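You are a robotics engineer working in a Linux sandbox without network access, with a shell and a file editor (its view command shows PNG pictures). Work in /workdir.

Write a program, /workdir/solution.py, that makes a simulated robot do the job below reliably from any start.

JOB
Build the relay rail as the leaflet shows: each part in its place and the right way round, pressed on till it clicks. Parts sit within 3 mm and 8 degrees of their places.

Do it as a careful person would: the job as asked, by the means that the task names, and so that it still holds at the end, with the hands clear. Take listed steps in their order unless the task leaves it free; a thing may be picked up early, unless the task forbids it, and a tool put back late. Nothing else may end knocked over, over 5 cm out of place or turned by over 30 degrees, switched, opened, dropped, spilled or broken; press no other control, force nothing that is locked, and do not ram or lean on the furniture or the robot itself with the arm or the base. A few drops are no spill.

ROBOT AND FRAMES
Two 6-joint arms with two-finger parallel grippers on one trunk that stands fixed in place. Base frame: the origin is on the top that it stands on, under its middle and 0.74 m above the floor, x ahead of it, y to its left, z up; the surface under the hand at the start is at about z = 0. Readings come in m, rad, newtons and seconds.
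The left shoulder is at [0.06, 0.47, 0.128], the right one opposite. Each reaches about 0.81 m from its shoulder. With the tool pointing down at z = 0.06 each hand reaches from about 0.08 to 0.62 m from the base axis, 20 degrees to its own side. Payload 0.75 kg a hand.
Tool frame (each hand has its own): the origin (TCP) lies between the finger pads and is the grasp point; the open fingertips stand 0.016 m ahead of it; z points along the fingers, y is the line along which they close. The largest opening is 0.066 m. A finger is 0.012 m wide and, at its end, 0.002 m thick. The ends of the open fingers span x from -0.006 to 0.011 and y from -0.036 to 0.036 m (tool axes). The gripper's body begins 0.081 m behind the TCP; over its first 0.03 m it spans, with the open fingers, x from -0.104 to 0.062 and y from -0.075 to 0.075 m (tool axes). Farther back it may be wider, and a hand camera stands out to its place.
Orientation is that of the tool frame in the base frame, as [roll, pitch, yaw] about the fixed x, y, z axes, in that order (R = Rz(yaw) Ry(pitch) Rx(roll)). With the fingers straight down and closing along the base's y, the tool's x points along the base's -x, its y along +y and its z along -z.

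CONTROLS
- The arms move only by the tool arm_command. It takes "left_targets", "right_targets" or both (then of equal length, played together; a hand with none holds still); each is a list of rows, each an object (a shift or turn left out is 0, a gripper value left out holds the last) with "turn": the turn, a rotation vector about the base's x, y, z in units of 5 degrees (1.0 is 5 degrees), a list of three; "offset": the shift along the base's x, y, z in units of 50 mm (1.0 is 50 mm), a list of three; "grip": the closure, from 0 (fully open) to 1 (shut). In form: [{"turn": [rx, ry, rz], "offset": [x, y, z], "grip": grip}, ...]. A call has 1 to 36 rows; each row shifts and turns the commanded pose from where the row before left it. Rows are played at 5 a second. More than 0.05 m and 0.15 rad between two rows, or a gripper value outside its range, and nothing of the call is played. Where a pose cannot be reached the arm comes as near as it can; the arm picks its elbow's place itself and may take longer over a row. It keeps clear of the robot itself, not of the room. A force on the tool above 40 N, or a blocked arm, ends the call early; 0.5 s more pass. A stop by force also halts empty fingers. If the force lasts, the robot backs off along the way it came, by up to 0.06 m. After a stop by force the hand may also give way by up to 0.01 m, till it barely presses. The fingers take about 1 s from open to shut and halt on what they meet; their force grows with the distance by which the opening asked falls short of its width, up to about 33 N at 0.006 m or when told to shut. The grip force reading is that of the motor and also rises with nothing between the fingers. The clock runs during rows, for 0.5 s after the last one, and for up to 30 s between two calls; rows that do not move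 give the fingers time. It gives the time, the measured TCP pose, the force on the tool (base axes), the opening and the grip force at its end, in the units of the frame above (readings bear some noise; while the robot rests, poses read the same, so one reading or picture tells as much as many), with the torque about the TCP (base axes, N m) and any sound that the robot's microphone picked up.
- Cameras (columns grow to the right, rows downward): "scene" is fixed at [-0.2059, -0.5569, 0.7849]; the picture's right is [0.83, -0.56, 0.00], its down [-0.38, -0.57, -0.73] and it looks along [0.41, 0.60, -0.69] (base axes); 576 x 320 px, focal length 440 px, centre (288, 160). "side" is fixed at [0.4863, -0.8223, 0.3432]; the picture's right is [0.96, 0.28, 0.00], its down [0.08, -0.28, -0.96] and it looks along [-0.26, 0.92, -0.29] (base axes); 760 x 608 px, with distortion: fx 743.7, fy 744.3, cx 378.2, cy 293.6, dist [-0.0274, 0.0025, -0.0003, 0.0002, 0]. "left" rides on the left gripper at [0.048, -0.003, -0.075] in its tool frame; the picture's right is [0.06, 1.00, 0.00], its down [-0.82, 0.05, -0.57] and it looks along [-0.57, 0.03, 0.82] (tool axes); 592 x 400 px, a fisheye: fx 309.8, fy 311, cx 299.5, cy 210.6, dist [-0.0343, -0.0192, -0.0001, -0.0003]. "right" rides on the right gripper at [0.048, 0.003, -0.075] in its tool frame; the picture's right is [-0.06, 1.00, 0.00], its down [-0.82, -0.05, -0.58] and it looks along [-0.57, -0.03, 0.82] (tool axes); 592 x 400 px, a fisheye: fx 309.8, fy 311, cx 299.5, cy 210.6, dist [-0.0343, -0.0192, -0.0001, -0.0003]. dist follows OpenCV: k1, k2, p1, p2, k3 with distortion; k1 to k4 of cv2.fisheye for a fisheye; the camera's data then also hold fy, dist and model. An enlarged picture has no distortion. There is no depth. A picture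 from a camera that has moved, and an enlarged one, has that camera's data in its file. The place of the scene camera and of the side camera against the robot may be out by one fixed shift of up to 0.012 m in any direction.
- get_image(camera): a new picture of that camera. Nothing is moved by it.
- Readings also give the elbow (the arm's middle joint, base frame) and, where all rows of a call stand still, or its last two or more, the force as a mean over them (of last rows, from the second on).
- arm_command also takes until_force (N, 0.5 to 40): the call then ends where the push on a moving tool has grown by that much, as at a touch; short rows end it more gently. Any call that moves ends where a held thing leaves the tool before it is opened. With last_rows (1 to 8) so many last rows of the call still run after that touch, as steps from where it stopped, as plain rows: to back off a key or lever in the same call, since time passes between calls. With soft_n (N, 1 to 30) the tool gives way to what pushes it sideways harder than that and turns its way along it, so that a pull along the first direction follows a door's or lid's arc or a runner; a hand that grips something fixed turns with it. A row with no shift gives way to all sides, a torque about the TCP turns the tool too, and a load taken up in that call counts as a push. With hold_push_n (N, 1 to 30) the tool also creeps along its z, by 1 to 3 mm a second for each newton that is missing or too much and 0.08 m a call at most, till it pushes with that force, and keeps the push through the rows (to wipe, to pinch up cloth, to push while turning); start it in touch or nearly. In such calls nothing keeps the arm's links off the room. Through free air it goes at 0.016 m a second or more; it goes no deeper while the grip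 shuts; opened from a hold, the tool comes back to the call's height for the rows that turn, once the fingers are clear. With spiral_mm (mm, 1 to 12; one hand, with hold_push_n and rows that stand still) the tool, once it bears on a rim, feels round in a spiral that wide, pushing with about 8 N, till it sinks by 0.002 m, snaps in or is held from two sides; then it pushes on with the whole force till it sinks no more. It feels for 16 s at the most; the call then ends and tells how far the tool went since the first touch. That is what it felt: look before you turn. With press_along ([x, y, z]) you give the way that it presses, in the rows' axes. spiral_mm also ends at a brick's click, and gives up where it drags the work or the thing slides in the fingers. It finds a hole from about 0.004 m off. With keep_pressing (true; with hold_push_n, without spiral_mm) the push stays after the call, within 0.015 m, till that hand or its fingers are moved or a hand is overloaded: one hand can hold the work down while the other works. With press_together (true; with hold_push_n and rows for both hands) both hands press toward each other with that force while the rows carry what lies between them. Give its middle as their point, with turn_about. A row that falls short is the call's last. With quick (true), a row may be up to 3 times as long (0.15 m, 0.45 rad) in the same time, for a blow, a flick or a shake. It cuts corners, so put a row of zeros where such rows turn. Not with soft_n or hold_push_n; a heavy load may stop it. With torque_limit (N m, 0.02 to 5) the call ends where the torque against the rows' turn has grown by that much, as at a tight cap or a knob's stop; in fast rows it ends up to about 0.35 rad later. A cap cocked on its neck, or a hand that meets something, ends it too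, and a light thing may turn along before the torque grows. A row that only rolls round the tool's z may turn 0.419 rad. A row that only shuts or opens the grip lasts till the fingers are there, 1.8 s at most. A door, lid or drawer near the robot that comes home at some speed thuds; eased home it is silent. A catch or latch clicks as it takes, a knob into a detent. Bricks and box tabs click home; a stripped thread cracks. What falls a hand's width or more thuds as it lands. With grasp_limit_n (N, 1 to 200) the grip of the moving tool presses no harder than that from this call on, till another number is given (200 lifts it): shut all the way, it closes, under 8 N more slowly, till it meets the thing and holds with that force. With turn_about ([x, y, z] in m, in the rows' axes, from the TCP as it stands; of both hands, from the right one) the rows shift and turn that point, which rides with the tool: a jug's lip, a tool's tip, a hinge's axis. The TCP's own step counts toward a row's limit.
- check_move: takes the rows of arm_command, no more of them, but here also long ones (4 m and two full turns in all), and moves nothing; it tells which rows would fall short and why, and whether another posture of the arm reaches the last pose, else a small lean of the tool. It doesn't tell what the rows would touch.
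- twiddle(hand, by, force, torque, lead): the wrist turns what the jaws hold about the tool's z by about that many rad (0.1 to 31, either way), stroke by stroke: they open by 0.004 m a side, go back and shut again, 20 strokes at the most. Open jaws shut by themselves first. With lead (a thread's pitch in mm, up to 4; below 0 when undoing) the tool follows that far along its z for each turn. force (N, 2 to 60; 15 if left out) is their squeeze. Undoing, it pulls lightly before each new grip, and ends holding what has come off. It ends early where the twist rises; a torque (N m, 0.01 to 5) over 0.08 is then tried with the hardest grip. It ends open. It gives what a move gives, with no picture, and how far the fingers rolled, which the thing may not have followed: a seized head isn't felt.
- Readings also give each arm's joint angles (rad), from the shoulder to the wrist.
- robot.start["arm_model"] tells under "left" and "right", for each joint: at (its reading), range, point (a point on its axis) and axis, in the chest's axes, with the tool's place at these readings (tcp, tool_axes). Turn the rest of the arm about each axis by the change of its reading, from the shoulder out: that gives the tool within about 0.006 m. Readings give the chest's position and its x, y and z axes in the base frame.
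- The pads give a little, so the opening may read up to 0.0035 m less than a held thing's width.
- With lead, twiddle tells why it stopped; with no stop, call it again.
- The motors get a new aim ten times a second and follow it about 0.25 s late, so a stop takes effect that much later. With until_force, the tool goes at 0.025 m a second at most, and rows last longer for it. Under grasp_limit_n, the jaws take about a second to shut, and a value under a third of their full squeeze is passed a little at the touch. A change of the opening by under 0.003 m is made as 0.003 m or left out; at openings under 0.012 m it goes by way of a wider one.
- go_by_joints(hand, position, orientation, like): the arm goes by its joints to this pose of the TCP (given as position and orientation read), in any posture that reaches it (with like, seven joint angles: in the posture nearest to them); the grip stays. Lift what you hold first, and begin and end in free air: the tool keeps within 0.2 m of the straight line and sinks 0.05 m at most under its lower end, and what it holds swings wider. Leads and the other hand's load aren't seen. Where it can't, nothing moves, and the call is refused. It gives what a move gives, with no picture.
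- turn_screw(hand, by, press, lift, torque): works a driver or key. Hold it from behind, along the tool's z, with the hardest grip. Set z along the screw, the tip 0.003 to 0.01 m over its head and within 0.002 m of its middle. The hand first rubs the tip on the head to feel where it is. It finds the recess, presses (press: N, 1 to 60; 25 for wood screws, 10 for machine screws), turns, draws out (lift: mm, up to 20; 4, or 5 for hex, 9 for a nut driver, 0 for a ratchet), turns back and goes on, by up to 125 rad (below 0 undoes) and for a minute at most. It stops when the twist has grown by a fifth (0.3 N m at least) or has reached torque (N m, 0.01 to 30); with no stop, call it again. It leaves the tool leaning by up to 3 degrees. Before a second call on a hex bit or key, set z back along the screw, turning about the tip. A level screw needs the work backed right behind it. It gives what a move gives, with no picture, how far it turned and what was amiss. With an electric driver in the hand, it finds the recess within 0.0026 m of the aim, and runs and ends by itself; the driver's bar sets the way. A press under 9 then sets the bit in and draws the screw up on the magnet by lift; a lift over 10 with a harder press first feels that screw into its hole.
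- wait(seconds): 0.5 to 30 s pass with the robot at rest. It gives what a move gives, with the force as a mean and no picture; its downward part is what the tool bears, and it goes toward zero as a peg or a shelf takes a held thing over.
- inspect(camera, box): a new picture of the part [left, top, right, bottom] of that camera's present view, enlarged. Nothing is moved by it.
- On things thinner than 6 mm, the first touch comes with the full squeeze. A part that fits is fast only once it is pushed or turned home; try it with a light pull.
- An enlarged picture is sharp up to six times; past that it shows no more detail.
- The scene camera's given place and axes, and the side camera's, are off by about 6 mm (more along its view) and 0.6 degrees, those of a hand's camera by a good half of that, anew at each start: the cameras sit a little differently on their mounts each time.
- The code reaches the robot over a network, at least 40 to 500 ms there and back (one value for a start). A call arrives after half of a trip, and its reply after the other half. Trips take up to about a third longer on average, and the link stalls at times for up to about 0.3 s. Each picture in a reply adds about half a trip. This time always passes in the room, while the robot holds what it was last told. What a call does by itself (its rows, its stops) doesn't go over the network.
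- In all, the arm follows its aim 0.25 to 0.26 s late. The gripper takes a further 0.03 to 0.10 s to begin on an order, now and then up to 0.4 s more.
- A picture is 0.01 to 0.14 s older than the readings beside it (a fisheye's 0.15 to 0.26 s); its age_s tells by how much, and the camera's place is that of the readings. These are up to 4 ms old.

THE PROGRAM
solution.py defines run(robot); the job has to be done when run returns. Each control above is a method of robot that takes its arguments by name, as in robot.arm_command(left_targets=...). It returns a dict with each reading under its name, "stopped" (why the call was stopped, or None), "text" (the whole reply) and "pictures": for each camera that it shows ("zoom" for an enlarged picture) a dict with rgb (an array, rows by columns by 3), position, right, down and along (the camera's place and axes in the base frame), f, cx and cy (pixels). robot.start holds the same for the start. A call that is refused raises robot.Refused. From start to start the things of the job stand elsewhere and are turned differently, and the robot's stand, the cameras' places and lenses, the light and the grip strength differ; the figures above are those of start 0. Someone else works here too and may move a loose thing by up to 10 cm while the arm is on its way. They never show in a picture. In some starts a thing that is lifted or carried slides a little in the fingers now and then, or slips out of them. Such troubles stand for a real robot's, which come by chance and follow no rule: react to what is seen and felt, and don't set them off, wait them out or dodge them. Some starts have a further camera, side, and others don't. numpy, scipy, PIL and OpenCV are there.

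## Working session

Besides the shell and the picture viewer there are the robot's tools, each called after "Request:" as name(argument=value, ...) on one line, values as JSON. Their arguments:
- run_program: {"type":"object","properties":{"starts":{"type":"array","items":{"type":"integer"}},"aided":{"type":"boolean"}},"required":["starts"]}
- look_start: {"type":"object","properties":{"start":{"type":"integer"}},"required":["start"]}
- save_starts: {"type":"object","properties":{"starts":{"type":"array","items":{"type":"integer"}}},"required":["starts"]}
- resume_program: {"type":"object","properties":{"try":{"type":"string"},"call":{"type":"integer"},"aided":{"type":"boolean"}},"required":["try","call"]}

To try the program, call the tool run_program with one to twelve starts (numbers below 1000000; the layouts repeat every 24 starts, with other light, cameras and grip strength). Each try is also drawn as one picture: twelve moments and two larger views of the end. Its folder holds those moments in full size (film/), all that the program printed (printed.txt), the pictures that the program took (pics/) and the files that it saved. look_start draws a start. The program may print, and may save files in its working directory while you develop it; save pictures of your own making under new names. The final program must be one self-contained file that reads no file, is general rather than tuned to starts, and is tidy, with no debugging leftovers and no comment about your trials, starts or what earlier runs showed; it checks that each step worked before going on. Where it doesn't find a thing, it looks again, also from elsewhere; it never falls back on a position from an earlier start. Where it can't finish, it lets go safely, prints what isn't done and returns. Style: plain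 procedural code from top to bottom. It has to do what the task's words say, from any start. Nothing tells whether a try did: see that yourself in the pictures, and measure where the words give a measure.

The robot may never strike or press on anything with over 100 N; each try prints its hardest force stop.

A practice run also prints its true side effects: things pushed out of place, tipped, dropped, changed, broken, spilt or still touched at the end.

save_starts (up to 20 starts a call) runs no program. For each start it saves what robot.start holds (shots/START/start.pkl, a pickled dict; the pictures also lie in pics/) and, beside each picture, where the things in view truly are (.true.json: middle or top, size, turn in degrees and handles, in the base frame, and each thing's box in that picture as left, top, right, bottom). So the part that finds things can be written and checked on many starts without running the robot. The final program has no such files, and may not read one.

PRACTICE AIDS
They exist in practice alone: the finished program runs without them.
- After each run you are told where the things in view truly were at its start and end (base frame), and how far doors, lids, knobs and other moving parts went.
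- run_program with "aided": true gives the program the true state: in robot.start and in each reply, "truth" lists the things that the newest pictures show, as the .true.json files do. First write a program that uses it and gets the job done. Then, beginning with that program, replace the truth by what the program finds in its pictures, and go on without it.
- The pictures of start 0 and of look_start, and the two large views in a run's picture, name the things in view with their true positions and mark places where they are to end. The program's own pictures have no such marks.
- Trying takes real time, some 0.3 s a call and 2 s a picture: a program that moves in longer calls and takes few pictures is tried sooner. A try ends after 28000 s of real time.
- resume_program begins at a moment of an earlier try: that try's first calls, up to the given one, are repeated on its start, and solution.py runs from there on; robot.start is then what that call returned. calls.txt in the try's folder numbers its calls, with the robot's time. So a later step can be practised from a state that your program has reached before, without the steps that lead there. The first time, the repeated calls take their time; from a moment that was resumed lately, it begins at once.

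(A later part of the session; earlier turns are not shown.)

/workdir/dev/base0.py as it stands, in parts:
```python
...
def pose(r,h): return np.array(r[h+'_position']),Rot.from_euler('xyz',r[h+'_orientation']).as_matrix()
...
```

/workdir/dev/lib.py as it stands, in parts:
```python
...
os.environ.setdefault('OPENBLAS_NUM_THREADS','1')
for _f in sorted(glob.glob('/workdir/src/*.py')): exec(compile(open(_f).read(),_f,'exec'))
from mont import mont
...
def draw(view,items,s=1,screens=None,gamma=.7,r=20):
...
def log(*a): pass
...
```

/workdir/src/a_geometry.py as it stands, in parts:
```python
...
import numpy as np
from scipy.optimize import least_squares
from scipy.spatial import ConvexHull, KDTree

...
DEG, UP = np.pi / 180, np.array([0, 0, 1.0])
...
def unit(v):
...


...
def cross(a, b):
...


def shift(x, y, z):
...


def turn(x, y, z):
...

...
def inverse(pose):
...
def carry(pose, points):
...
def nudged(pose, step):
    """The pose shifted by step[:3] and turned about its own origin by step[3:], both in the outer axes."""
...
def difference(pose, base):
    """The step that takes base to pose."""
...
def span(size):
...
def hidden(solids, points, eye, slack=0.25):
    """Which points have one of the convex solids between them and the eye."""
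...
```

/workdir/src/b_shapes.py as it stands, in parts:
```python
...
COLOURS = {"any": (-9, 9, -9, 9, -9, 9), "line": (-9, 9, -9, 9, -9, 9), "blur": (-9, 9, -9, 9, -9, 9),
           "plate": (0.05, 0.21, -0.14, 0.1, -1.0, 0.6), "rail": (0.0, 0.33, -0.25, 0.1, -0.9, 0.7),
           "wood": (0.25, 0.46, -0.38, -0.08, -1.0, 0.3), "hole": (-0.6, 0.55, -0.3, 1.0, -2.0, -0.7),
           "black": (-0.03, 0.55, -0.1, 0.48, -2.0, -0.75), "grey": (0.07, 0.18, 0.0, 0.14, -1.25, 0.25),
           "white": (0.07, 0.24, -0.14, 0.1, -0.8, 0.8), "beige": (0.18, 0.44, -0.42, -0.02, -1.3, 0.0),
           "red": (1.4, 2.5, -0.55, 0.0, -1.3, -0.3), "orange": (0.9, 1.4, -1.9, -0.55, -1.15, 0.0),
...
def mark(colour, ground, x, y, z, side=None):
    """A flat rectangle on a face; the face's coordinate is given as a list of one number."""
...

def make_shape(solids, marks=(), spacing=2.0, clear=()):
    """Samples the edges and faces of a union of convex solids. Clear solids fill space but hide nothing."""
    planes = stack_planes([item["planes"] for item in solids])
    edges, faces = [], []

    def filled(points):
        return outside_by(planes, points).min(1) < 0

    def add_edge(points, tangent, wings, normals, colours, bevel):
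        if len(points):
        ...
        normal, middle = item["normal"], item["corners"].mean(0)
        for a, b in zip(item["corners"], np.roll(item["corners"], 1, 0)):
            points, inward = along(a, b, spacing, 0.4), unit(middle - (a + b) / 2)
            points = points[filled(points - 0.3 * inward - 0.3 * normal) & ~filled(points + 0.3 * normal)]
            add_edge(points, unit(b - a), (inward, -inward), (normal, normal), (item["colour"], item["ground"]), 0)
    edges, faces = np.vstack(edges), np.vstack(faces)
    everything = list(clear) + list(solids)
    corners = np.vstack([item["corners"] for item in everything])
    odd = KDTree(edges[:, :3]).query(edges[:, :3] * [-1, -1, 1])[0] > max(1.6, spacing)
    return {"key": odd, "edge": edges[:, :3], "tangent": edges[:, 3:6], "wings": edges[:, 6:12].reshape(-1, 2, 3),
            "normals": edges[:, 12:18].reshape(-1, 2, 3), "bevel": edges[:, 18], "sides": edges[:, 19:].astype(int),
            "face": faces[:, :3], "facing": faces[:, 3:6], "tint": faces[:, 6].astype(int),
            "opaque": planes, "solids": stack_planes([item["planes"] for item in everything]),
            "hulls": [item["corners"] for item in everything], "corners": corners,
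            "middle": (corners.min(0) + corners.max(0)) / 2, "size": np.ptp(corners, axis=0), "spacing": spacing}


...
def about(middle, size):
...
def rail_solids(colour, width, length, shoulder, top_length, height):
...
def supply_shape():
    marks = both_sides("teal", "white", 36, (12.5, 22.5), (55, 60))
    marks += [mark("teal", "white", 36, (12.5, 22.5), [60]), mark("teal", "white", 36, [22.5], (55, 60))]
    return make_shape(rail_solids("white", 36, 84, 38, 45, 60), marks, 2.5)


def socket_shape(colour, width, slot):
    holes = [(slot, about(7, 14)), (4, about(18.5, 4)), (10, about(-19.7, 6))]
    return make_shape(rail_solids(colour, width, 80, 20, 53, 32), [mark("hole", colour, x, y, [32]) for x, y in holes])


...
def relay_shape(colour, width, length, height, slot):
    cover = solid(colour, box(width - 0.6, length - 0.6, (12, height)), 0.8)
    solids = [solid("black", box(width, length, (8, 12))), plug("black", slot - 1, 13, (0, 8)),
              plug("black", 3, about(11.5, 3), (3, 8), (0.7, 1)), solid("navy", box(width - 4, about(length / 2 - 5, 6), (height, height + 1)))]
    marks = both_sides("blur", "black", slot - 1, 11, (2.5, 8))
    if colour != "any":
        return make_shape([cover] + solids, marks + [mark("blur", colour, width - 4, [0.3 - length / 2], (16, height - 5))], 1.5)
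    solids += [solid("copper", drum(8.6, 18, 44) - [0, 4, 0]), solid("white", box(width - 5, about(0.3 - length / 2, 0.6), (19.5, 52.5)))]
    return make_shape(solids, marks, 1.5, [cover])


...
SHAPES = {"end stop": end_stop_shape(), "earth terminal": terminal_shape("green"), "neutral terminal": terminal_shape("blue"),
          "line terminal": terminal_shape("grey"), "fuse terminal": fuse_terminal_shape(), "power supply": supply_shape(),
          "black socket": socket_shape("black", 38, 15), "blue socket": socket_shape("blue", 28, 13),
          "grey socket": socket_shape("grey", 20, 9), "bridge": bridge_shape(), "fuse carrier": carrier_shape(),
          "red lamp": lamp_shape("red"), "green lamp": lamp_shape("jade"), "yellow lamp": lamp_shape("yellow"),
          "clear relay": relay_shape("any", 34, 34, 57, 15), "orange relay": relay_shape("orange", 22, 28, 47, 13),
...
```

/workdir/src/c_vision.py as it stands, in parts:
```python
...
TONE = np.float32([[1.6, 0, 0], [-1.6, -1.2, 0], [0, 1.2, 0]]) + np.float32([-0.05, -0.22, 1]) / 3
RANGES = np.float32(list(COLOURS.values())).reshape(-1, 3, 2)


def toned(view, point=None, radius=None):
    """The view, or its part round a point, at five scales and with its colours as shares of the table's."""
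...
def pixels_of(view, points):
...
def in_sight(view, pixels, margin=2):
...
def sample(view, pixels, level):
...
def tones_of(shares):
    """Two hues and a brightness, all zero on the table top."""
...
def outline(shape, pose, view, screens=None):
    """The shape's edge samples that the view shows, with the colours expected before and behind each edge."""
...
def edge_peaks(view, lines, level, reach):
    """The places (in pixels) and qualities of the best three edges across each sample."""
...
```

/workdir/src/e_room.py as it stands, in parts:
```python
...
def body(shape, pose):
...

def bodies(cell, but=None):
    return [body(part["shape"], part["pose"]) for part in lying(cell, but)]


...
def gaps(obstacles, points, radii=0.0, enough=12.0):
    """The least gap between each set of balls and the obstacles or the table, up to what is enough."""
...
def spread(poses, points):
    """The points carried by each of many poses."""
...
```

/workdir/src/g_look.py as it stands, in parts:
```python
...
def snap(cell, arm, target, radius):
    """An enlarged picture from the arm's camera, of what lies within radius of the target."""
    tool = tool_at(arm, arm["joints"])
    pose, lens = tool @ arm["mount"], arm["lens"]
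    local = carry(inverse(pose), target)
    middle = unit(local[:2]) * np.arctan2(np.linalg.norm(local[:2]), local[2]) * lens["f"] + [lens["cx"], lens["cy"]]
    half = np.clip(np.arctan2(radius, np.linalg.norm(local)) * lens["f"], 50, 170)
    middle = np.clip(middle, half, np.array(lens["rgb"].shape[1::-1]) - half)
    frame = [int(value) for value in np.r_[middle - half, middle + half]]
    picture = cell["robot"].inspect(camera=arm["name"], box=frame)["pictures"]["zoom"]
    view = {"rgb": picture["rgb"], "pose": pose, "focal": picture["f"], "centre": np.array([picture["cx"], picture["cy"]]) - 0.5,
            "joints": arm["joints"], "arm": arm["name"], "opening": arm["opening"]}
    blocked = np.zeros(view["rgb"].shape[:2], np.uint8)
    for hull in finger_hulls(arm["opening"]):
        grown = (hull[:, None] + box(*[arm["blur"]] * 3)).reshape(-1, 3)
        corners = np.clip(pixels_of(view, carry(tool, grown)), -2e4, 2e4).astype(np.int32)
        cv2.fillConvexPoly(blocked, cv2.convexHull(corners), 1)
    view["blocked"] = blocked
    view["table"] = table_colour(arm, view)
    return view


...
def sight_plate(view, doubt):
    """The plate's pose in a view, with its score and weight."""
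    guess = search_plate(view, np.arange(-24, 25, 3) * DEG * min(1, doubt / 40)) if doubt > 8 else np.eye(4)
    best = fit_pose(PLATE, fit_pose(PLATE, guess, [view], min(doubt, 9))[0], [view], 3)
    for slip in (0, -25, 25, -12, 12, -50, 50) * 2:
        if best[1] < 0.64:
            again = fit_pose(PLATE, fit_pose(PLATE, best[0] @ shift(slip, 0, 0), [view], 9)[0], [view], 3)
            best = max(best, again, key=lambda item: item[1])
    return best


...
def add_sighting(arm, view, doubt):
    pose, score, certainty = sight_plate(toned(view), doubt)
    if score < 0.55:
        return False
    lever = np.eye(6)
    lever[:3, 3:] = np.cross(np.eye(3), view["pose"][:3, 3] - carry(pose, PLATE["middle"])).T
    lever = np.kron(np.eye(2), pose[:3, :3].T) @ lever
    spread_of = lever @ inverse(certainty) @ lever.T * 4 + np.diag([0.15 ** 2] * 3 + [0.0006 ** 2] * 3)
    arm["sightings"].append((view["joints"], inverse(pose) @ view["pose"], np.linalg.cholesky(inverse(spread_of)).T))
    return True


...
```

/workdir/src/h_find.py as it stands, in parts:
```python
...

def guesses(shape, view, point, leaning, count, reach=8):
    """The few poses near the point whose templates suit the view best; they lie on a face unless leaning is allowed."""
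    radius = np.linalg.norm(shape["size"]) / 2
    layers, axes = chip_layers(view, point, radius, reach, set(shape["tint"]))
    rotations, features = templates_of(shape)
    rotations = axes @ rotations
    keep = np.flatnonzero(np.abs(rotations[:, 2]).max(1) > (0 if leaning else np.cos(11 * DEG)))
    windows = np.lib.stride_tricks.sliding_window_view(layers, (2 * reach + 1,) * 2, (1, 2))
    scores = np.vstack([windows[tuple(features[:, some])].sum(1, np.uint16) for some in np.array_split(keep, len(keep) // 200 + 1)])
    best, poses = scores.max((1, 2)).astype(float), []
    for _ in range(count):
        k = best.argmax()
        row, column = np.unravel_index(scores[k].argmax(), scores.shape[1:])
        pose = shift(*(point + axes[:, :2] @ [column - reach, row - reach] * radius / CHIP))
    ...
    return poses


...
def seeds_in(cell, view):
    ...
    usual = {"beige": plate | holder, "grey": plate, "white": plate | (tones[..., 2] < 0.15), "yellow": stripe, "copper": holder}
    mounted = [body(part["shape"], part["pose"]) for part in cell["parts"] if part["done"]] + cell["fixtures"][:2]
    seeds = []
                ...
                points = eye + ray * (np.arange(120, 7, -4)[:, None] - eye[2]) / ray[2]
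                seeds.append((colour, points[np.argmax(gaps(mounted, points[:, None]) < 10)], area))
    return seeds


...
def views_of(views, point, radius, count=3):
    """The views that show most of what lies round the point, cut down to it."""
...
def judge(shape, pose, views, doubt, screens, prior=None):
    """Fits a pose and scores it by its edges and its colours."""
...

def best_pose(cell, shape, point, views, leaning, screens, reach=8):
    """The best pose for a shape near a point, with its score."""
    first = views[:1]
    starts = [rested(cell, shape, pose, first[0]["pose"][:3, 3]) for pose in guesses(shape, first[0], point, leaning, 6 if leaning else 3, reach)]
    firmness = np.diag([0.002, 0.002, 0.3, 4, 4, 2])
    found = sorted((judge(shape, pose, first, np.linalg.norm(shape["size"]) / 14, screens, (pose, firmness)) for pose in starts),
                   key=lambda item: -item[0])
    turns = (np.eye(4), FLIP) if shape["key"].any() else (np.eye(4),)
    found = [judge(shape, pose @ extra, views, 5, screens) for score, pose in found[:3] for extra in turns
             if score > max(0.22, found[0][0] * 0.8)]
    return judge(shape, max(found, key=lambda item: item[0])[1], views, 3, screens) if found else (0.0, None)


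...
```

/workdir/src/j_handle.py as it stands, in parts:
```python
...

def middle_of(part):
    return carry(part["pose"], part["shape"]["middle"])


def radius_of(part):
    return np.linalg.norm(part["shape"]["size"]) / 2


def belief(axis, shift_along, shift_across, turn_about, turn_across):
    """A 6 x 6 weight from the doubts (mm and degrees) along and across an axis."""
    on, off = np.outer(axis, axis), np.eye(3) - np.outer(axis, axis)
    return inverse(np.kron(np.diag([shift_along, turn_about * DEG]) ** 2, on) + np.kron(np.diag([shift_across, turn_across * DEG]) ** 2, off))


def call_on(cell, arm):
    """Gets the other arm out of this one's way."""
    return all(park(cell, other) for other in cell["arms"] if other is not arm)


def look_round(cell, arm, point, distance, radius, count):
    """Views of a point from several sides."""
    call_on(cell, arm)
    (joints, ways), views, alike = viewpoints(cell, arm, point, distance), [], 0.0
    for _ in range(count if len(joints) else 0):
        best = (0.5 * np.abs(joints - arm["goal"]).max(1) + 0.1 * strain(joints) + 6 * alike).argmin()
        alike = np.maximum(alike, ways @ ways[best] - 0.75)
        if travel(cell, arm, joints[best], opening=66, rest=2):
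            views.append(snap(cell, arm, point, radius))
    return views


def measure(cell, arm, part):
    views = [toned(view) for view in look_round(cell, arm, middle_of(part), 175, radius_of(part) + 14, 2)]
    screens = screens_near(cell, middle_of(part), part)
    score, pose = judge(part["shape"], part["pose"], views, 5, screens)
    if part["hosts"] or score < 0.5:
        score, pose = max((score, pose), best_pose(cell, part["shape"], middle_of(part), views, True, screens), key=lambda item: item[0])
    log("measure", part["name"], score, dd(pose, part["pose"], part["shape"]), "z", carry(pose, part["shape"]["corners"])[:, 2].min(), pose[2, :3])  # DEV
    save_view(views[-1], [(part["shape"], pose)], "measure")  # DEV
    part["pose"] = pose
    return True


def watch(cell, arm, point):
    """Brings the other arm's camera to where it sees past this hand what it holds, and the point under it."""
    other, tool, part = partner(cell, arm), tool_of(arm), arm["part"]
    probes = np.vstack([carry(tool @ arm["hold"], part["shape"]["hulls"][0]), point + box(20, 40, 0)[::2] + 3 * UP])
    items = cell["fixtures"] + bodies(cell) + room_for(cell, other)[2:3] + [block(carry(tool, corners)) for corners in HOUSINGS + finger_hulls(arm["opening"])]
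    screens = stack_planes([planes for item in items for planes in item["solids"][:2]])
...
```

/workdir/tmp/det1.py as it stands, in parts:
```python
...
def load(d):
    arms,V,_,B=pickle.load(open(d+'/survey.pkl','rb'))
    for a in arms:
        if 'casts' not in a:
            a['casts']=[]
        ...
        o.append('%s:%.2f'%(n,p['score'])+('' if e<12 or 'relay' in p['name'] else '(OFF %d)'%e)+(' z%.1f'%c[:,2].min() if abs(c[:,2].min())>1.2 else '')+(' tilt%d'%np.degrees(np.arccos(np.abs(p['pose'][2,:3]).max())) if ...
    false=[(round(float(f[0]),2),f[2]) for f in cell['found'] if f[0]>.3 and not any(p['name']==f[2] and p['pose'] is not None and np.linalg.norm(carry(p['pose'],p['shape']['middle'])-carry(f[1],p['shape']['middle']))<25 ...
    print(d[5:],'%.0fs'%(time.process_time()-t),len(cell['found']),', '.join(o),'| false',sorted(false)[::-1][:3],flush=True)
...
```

View /workdir/runs/019_start0/film.png

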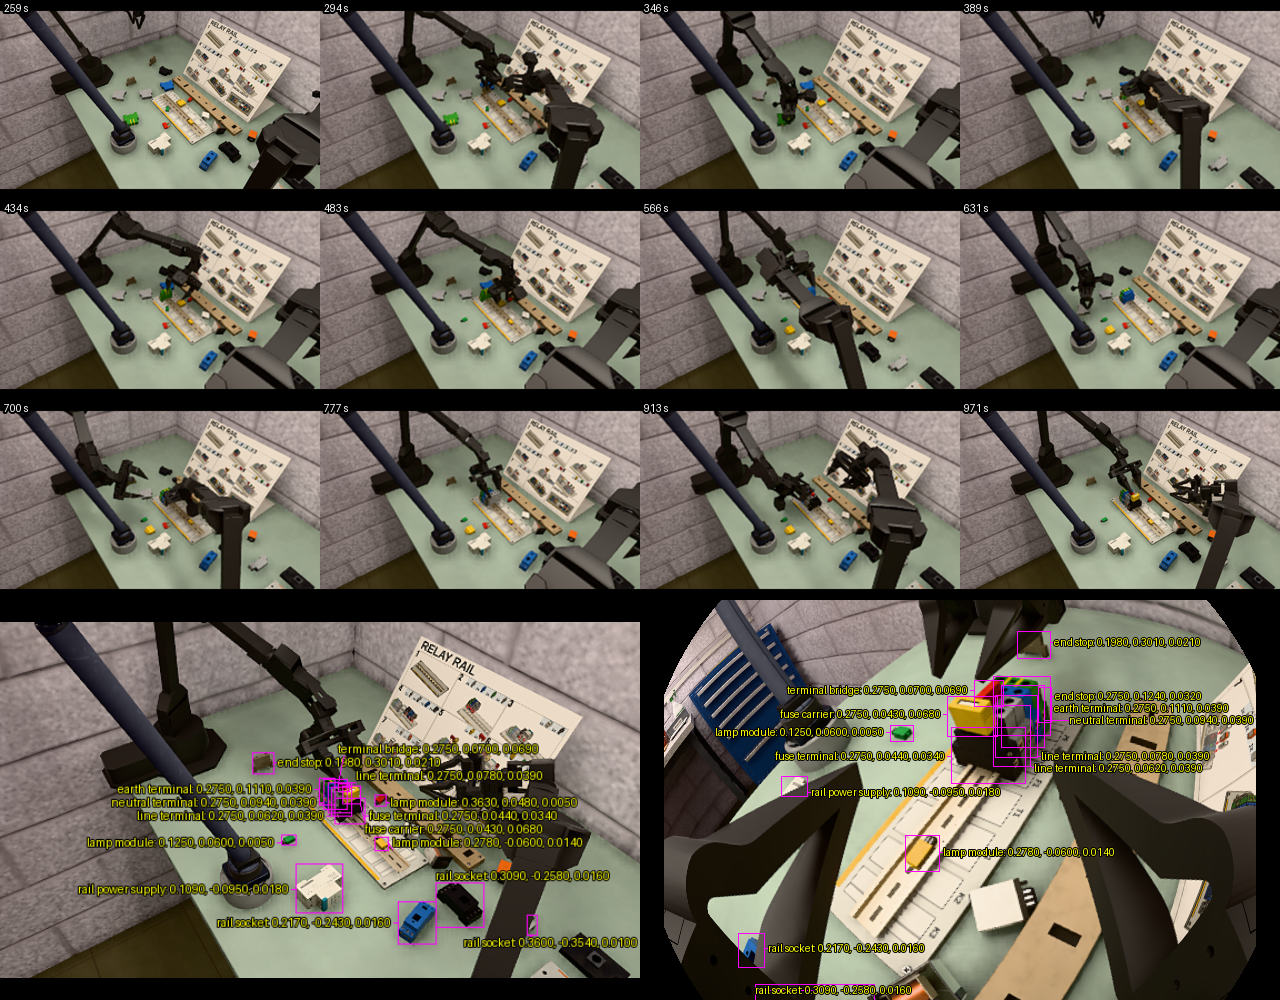

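```bash
cd /workdir
grep -h -o "heard: [a-z ,;]*" runs/*/log.txt | sort | uniq -c; grep -h "REPLY [^N]" runs/*/log.txt | cut -c1-330 | head -8; df -h /workdir | tail -1; du -sh runs; cat > tmp/t.py <<'E'
import sys;sys.path.insert(0,"/workdir/dev")
from lib import *
ims=[]
for d in (28,31):
    arms,V,C,B=pickle.load(open('runs/013_start%d/survey.pkl'%d,'rb'))
    print(V[0]['rgb'].shape,V[0]['focal'],C[0][2]['rgb'].shape,C[0][2]['focal'])
    for name,t,v in C:
        if name in('relay',) or (d==28 and 'socket' in name): ims.append(cv2.resize((255*(v['rgb']/255)**.7).astype(np.uint8),(215,215),interpolation=cv2.INTER_AREA))
ims+=[ims[0]*0]*(-len(ims)%8)
cv2.imwrite('tmp/m.png',np.vstack([np.hstack(ims[i:i+8]) for i in range(0,len(ims),8)])[...,::-1])
E
python tmp/t.py
```

```text
      2 heard: pop
     10 heard: snap
[175 275] REPLY stopped in row 3 (left hand): the force on the tool passed its limit at 56 N (the readings are from after the stop); the commanded pose is now the measured one ['stops so far: 1, the hardest at 56 N', 'stopped in row 3 (left hand): the force on the tool passed its limit at 56 N (the readings are from after the st
[183 292] REPLY stopped in row 3 (left hand): the force on the tool passed its limit at 46 N (the readings are from after the stop); the commanded pose is now the measured one ['stops so far: 2, the hardest at 56 N', 'stopped in row 3 (left hand): the force on the tool passed its limit at 46 N (the readings are from after the st
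[213 360] REPLY stopped in row 4 (right hand): the force on the tool passed its limit at 43 N (the readings are from after the stop); the commanded pose is now the measured one ['stops so far: 3, the hardest at 56 N', 'stopped in row 4 (right hand): the force on the tool passed its limit at 43 N (the readings are from after the 
[222 381] REPLY stopped in row 3 (right hand): the force on the tool passed its limit at 50 N (the readings are from after the stop); the commanded pose is now the measured one ['stops so far: 4, the hardest at 56 N', 'stopped in row 3 (right hand): the force on the tool passed its limit at 50 N (the readings are from after the 
[223 353] REPLY stopped in row 1 (left hand): the force on the tool passed its limit at 40 N (the readings are from after the stop); the commanded pose is now the measured one []
/dev/vda        252G  3.7G   78G   5% /
2.0G	runs
(592, 592, 3) 479.6 (592, 592, 3) 882.2
(592, 592, 3) 476.8 (592, 592, 3) 887.0
```

View /workdir/tmp/m.png

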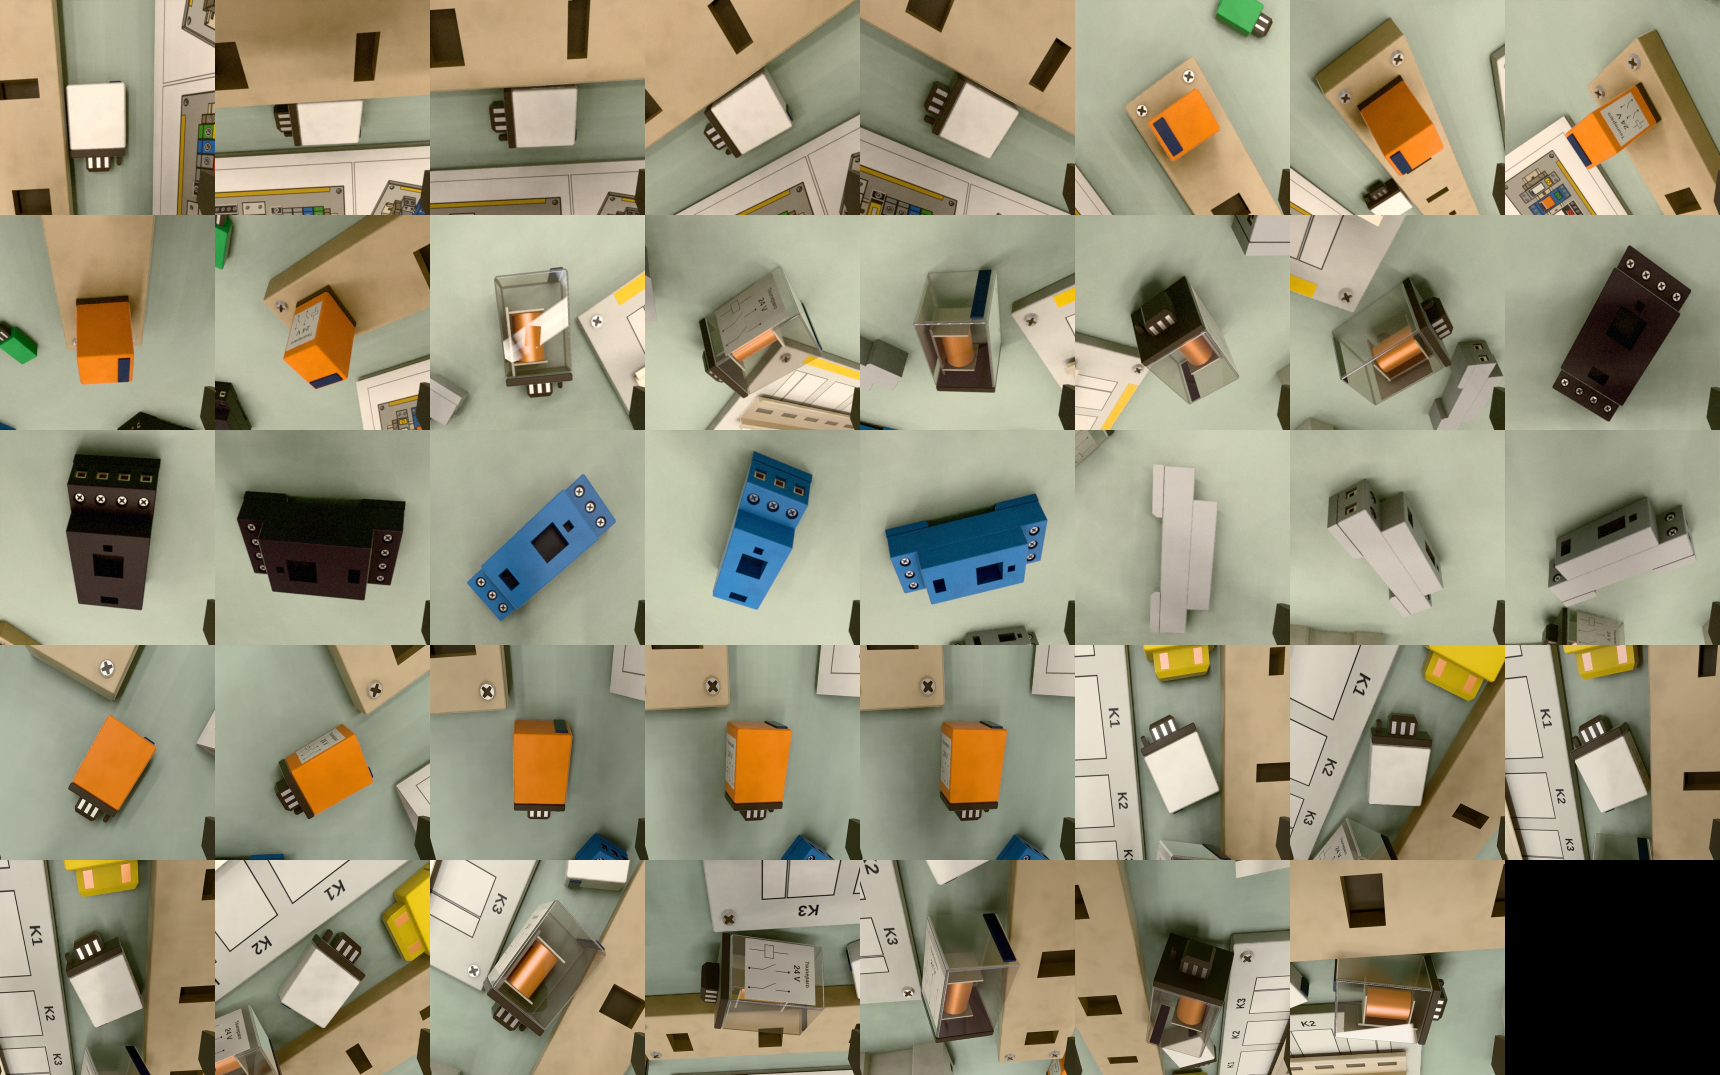

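```bash
cd /workdir && cp -r src tmp/src_ctx3 && cat > dev/ed.py <<'E'
def rep(f,*pairs):
    f='/workdir/src/'+f+'.py' if '/' not in f else f
    s=open(f).read()
    for a,b in zip(pairs[::2],pairs[1::2]):
        assert s.count(a)==1,(s.count(a),a)
        s=s.replace(a,b)
    open(f,'w').write(s)
def fn(f,name,new):
    """replaces a whole top-level function (new='' deletes it)"""
    import re
    f='/workdir/src/'+f+'.py';s=open(f).read()
    m=re.search(r'^def %s\(.*?(?=\n\n\n|\Z)'%name,s,re.S|re.M);assert m,name
    t=s[:m.start()]+new.strip('\n')+s[m.end():] if new else s[:m.start()].rstrip('\n')+s[m.end():]
    open(f,'w').write(t.rstrip('\n')+'\n')
E
cat > tmp/e.py <<'E'
import sys;sys.path.insert(0,'/workdir/dev')
from ed import *
rep('a_geometry','from scipy.optimize','from scipy.linalg import block_diag\nfrom scipy.optimize')
rep('c_vision','RANGES = np.float32(list(COLOURS.values())).reshape(-1, 3, 2)\n','RANGES = np.float32(list(COLOURS.values())).reshape(-1, 3, 2)\nALIKE = 10  # so many samples of an edge err together\n')
fn('c_vision','fit_pose','''
def belief(axis, shift_along, shift_across, turn_about, turn_across):
    """A 6 x 6 weight from the doubts (mm and degrees) along and across an axis."""
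    on, off = np.outer(axis, axis), np.eye(3) - np.outer(axis, axis)
    return ALIKE * block_diag(on / shift_along ** 2 + off / shift_across ** 2, (on / turn_about ** 2 + off / turn_across ** 2) / DEG ** 2)


def fit_pose(shape, pose, views, doubt, prior=None, screens=None):
    """Moves a pose that may be off by doubt (mm) till the shape's edges lie on those in the views.

    Each view may slip by its slack, and prior is a pose with a 6 x 6 weight. Returns the pose, a score from 0 to 1
    and the 6 x 6 weight that the pictures give the result.
    """
    middle = shift(*shape["middle"])
    centred, slips = pose @ middle, np.zeros((len(views), 2))
    anchor, firmness = (prior[0] @ middle, prior[1]) if prior else (centred, np.diag([0.002] * 3 + [2.0] * 3))
    scales = [view["focal"] / max(carry(inverse(view["pose"]), centred[:3, 3])[2], 60) for view in views]
    firmness = block_diag(firmness, *(np.eye(2) * ALIKE / (view["slack"] * scale) ** 2 for view, scale in zip(views, scales)))
    score, certainty, finest = 0.0, np.zeros((6, 6)), 0
    while finest < 2:
        finest += doubt * max(scales, default=0) < 5
        rows, places, qualities, weights, widths, grains = [], [], [], [], [], []
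        for view, scale, slip, which in zip(views, scales, slips, np.eye(len(views))):
            lines = outline(shape, centred @ inverse(middle), dict(view, centre=view["centre"] + slip), screens)
            if len(lines["index"]) < 4:
                continue
            level = int(np.clip(np.ceil(np.log2(max(doubt * scale, 1) / 10)), 0, 4))
            place, quality = edge_peaks(view, lines, level, int(np.clip(doubt * scale / 2 ** level + 2, 4, 14)))
            levers = cross(lines["points"] - centred[:3, 3], lines["slope"])
            rows.append(np.hstack([lines["slope"], levers, np.kron(which, lines["direction"])]))
            places.append(place)
            qualities.append(quality)
            weights.append(lines["weight"] * np.where(lines["before"] == lines["behind"], 0.5, 1))
            widths.append(np.full(len(place), max(doubt * scale * 0.6, 2.0)))
            grains.append(np.full(len(place), max(2 ** level, 0.25 * scale)))
        if not rows:
            return pose, 0.0, certainty[:6, :6]
        rows, places, qualities = np.vstack(rows), np.vstack(places), np.vstack(qualities)
        weights, widths, grains = np.concatenate(weights), np.concatenate(widths), np.concatenate(grains)
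        step, away = np.zeros(len(firmness)), np.r_[difference(centred, anchor), slips.ravel()]
        for narrowing in (1.0, 0.85, 0.7, 0.6, 0.5, 0.4):
            width = np.maximum(widths * narrowing, grains)
            misses = places - (rows @ step)[:, None]
            votes = qualities * np.exp(-0.5 * (misses / width[:, None]) ** 2)
            shares = votes / (votes.sum(1, keepdims=True) + 0.3) * (weights / width ** 2)[:, None]
            certainty = (rows.T * shares.sum(1)) @ rows
            step += np.linalg.solve(certainty + firmness, rows.T @ (shares * misses).sum(1) - firmness @ (away + step))
        centred, slips = nudged(centred, step[:6]), slips + step[6:].reshape(-1, 2)
        score = float(votes.max(1) @ weights / (weights.sum() + 3))
        doubt *= 0.45
    discord = (np.linalg.norm(slips, axis=1) / scales).max() / 4
    return centred @ inverse(middle), score / (1 + discord ** 4), certainty[:6, :6]
''')
fn('j_handle','belief','')
rep('g_look','''"joints": arm["joints"], "arm": arm["name"], "opening": arm["opening"]}''','''"joints": arm["joints"], "slack": 0.6}''',
 'sight_plate(toned(view), doubt)','sight_plate(dict(toned(view), slack=0.001), doubt)')
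rep('b_shapes','def make_shape(solids, marks=(), spacing=2.0, clear=()):\n    """Samples the edges and faces of a union of convex solids. Clear solids fill space but hide nothing."""',
 '''def make_shape(solids, marks=(), spacing=2.0, clear=(), sign=None):
    """Samples the edges and faces of a union of convex solids, of which the first is the one to take it by.

    Clear solids fill space but hide nothing. The sign is a dark patch on top that tells the back from the front.
    """''',
 '''    odd = KDTree(edges[:, :3]).query(edges[:, :3] * [-1, -1, 1])[0] > max(1.6, spacing)
    return {"key": odd,''','''    return {"sign": sign,''',
 '84, 38, 45, 60), marks, 2.5)','84, 38, 45, 60), marks, 2.5, sign=(28, (14.5, 20.5), 60))',
 '''    return make_shape(rail_solids(colour, width, 80, 20, 53, 32), [mark("hole", colour, x, y, [32]) for x, y in holes])''',
 '''    marks = [mark("hole", colour, x, y, [32]) for x, y in holes]
    return make_shape(rail_solids(colour, width, 80, 20, 53, 32), marks, sign=(slot - 3, (2, 12), 32))''',
 '''    if colour != "any":
        return make_shape([cover] + solids, marks + [mark("blur", colour, width - 4, [0.3 - length / 2], (16, height - 5))], 1.5)''',
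 '''    sign = (width - 7, about(length / 2 - 5, 3), height + 1)
    if colour != "any":
        marks.append(mark("blur", colour, width - 4, [0.3 - length / 2], (16, height - 5)))
        return make_shape([cover] + solids, marks, 1.5, sign=sign)''',
 'marks, 1.5, [cover])','marks, 1.5, [cover], sign)')
rep('a_geometry','import ConvexHull, KDTree','import ConvexHull')
fn('h_find','rested','''
def footing(cell, shape, pose, steps=np.zeros((1, 3))):
    """The gap under a shape, shifted by each of the steps; an upright plug may be sunk in a slot."""
    supports = cell["fixtures"][:2] + [body(part["shape"], part["pose"]) for part in mounted(cell)]
    points = shape["face"][::2]
    if pose[2, 2] > 0.9 and shape["size"][1] < 40:
        points = points[points[:, 2] > 7.9]
    return gaps(supports, carry(pose, points) + steps[:, None])


def rested(cell, shape, pose, eye):
    """The pose moved along the line of sight till the shape about rests on what lies under it."""
    middle = carry(pose, shape["middle"])
    steps = (eye - middle) / (eye - middle)[2] * np.arange(-40, 40, 1.5)[:, None]
    return shift(*steps[np.argmax(footing(cell, shape, pose, steps) > -1.5)]) @ pose


def grounded(cell, shape, score, pose):
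    """Marks a fit down where the shape would float or be sunk."""
    gap = footing(cell, shape, pose)[0]
    return score * np.interp(gap, [-9, -3, 3, 10], [0.3, 1, 1, 0.75]), pose


def highest(fits):
    return max(fits, key=lambda fit: fit[0])


def look_alikes(shape):
    """The turns under which a shape's outline stays the same."""
    return [turn(0, 0, angle * DEG) for angle in range(0, 360, 90 if shape["size"][0] == shape["size"][1] else 180)]


def right_way(shape, pose, views, screens):
    """The pose turned so that the shape's sign lies on the dark patch, where the views show that clearly."""
    if shape["sign"] is None:
        return pose
    x, y, z = shape["sign"]
    points = np.array(list(itertools.product(np.linspace(*span(x), 5), np.linspace(*y, 4), [z])))
    poses = np.array([pose @ extra for extra in look_alikes(shape)])
    spots, darkness = spread(poses, points), np.zeros(len(poses))
    for view in views:
        pixels, eye = pixels_of(view, spots), view["pose"][:3, 3]
        seen = in_sight(view, pixels) & (unit(eye - spots) @ pose[:3, 2] > 0.25)
        if screens is not None:
            seen &= ~hidden(screens, spots.reshape(-1, 3), eye).reshape(seen.shape)
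        if seen.sum(1).min() > 5:
            darkness -= (tones_of(sample(view, pixels, 1))[..., 2] * seen).sum(1) / seen.sum(1)
    log("way", darkness - darkness[0])  # DEV
    return poses[darkness.argmax()] if darkness.max() - darkness[0] > 0.12 else pose
''')
fn('h_find','best_pose','''
def best_pose(cell, shape, point, views, leaning, screens, reach=8):
    """The best pose for a shape near a point, with its score."""
    first, doubt, firmness = views[0], np.linalg.norm(shape["size"]) / 14, np.diag([0.002, 0.002, 0.3, 4, 4, 2])
    starts = [rested(cell, shape, pose, first["pose"][:3, 3]) for pose in guesses(shape, first, point, leaning, reach)]
    found = sorted((judge(shape, pose, [first], doubt, screens, (pose, firmness)) for pose in starts), key=lambda fit: -fit[0])
    turns = look_alikes(shape) if shape["sign"] else [np.eye(4)]
    found = [grounded(cell, shape, *judge(shape, pose @ extra, views, 5, screens)) for score, pose in found[:3] for extra in turns
             if score > max(0.2, found[0][0] * 0.8)]
    return grounded(cell, shape, *judge(shape, highest(found)[1], views, 3, screens)) if found else (0.0, None)
''')
rep('h_find','def guesses(shape, view, point, leaning, count, reach=8):','def guesses(shape, view, point, leaning, reach):','    for _ in range(count):\n        k = best','    for _ in range(6 if leaning else 3):\n        k = best',
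 '''    mounted = [body(part["shape"], part["pose"]) for part in cell["parts"] if part["done"]] + cell''','''    supports = [body(part["shape"], part["pose"]) for part in mounted(cell)] + cell''','gaps(mounted, points','gaps(supports, points')
rep('e_room','def bodies(cell','''def mounted(cell):
    return [part for part in cell["parts"] if part["done"]]


def middle_of(part):
    return carry(part["pose"], part["shape"]["middle"])


def radius_of(part):
    return np.linalg.norm(part["shape"]["size"]) / 2


def bodies(cell''')
fn('j_handle','middle_of','');fn('j_handle','radius_of','')
rep('/workdir/tmp/det1.py',"    for a in arms:\n        if 'casts'","    for v in V: v['slack']=.6\n    for a in arms:\n        if 'casts'","false=[(round(float(f[0]),2),f[2])","false=[(round(float(f[0]),2),f[2],f[1][:3,3].round().tolist())")
E
python tmp/e.py && (python tmp/det1.py runs/013_start{0,1,13} > tmp/o1.txt & python tmp/det1.py runs/013_start{15,28,31} > tmp/o2.txt; wait; cat tmp/o1.txt tmp/o2.txt)
```

```text
013_start0 15s 141 endsto:0.65, earter:0.78, neuter:0.73, linter:0.90 z-2.7, fuster:0.80, powsup:0.83, blasoc:0.66, blusoc:0.81 z-1.3, gresoc:0.73 z-2.2, bri:0.52 tilt6, fuscar:0.63 z5.9, redlam:0.55, grelam:0.53 z7.2, yellam:0.51 tilt14, clerel:0.45 tilt17, orarel:0.53, whirel:0.64 z1.3 tilt12, endsto:0.63, linter:0.72 | false [(0.42, 'red lamp', [8.0, -92.0, -11.0]), (0.34, 'yellow lamp', [-48.0, 38.0, -3.0])]
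013_start1 10s 121 endsto:0.65, earter:0.78, neuter:0.77, linter:0.74 z-1.2, fuster:0.76, powsup:0.69(OFF 14), blasoc:0.69, blusoc:0.73, gresoc:0.66, bri:0.62, fuscar:0.69, redlam:0.51(OFF 16) z8.6 tilt22, grelam:0.52 z7.5, yellam:0.52 z-1.3 tilt6, clerel:0.42 tilt12, orarel:0.47, whirel:0.62 z1.4 tilt13, endsto:0.64, linter:0.73 | false [(0.47, 'red lamp', [-305.0, 64.0, -12.0]), (0.4, 'yellow lamp', [-285.0, 208.0, -11.0])]
013_start13 11s 123 endsto:0.72, earter:0.63, neuter:0.50 z-3.8 tilt11, linter:0.75, fuster:0.79 z-1.7, powsup:0.81 z-1.2, blasoc:0.77, blusoc:0.84, gresoc:0.76, bri:0.56 z-1.5 tilt6, fuscar:0.68 tilt13, redlam:0.41 z4.9 tilt28, grelam:0.57 z1.7 tilt32, yellam:0.57 z-11.1 tilt7, clerel:0.53 tilt15, orarel:0.53 z6.2, whirel:0.60, endsto:0.66, linter:0.67 | false [(0.55, 'blue socket', [-271.0, 231.0, 39.0]), (0.46, 'red lamp', [-167.0, -44.0, 2.0]), (0.46, 'neutral terminal', [-264.0, 287.0, 37.0])]
013_start15 21s 220 endsto:0.52, earter:0.54, neuter:0.85, linter:0.57, fuster:0.83, powsup:0.77 z-1.3, blasoc:0.75, blusoc:0.84, gresoc:0.69, bri:0.65 tilt16, fuscar:0.51 z-6.0, redlam:0.54, grelam:0.46 z9.0, yellam:0.56 tilt6, clerel:0.55 tilt19, orarel:0.41, whirel:0.64 z8.2, endsto:0.52, linter:0.54 | false [(0.49, 'red lamp', [-124.0, 75.0, -6.0]), (0.41, 'line terminal', [63.0, -126.0, 3.0]), (0.35, 'line terminal', [316.0, 261.0, -0.0])]
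013_start28 12s 130 endsto:0.77, earter:0.72, neuter:0.82, linter:0.79 z-1.3, fuster:0.81, powsup:0.80, blasoc:0.74 z-2.3, blusoc:0.76, gresoc:0.62, bri:0.61, fuscar:0.53, redlam:0.61 z1.4, grelam:0.58 z-1.3, yellam:0.55 z2.9 tilt8, clerel:0.38, orarel:MISSING(0.34), whirel:0.61 tilt20, endsto:0.63, linter:0.67 | false [(0.61, 'white relay', [202.0, 333.0, -5.0]), (0.56, 'red lamp', [-295.0, -68.0, -9.0]), (0.44, 'fuse terminal', [-434.0, 455.0, 26.0])]
013_start31 10s 113 endsto:0.76, earter:0.74, neuter:0.73, linter:0.86 z-1.3, fuster:0.87, powsup:0.86, blasoc:0.78, blusoc:0.78, gresoc:0.71, bri:0.56, fuscar:0.61 z-2.1, redlam:0.57, grelam:0.47 z-2.4 tilt35, yellam:0.62, clerel:0.50 z2.0 tilt14, orarel:0.56 z1.5 tilt17, whirel:0.62, endsto:0.66, linter:0.77 z-1.7 | false [(0.42, 'fuse terminal', [351.0, -20.0, 3.0]), (0.39, 'neutral terminal', [310.0, 204.0, 30.0]), (0.38, 'white relay', [145.0, 87.0, 43.0])]
```

```bash
cd /workdir && cat > tmp/show.py <<'E'
import sys;sys.path.insert(0,"/workdir/tmp")
from det1 import *
ims=[]
for a in sys.argv[1:]:
    st,names=a.split(':');d='runs/013_start'+st;cell,V,B=load(d);F=pickle.load(open(d+'/found.pkl','rb'))
    for n in names.split(','):
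        if n[0] in '-0123456789': P=np.array([float(x) for x in n.split('/')]);it=[];r=30
        else:
            name,pose,sc=[f for f in F if ''.join(w[:3] for w in f[0].split())==n][0];S=SHAPES[name];P=carry(pose,S['middle']);it=[(S,pose)];r=np.linalg.norm(S['size'])/2
        for v in views_of(V,P,r,2): ims.append(cv2.resize(draw(v,it,2,r=14),(240,240),interpolation=cv2.INTER_AREA))
ims+=[ims[0]*0]*(-len(ims)%7)
cv2.imwrite('tmp/m.png',np.vstack([np.hstack(ims[i:i+7]) for i in range(0,len(ims),7)])[...,::-1])
E
python tmp/show.py 1:powsup,redlam 13:neuter,yellam,redlam 15:fuscar,orarel 28:whirel,185/131/35,202/310/10 31:grelam
```

```text
(no output)
```

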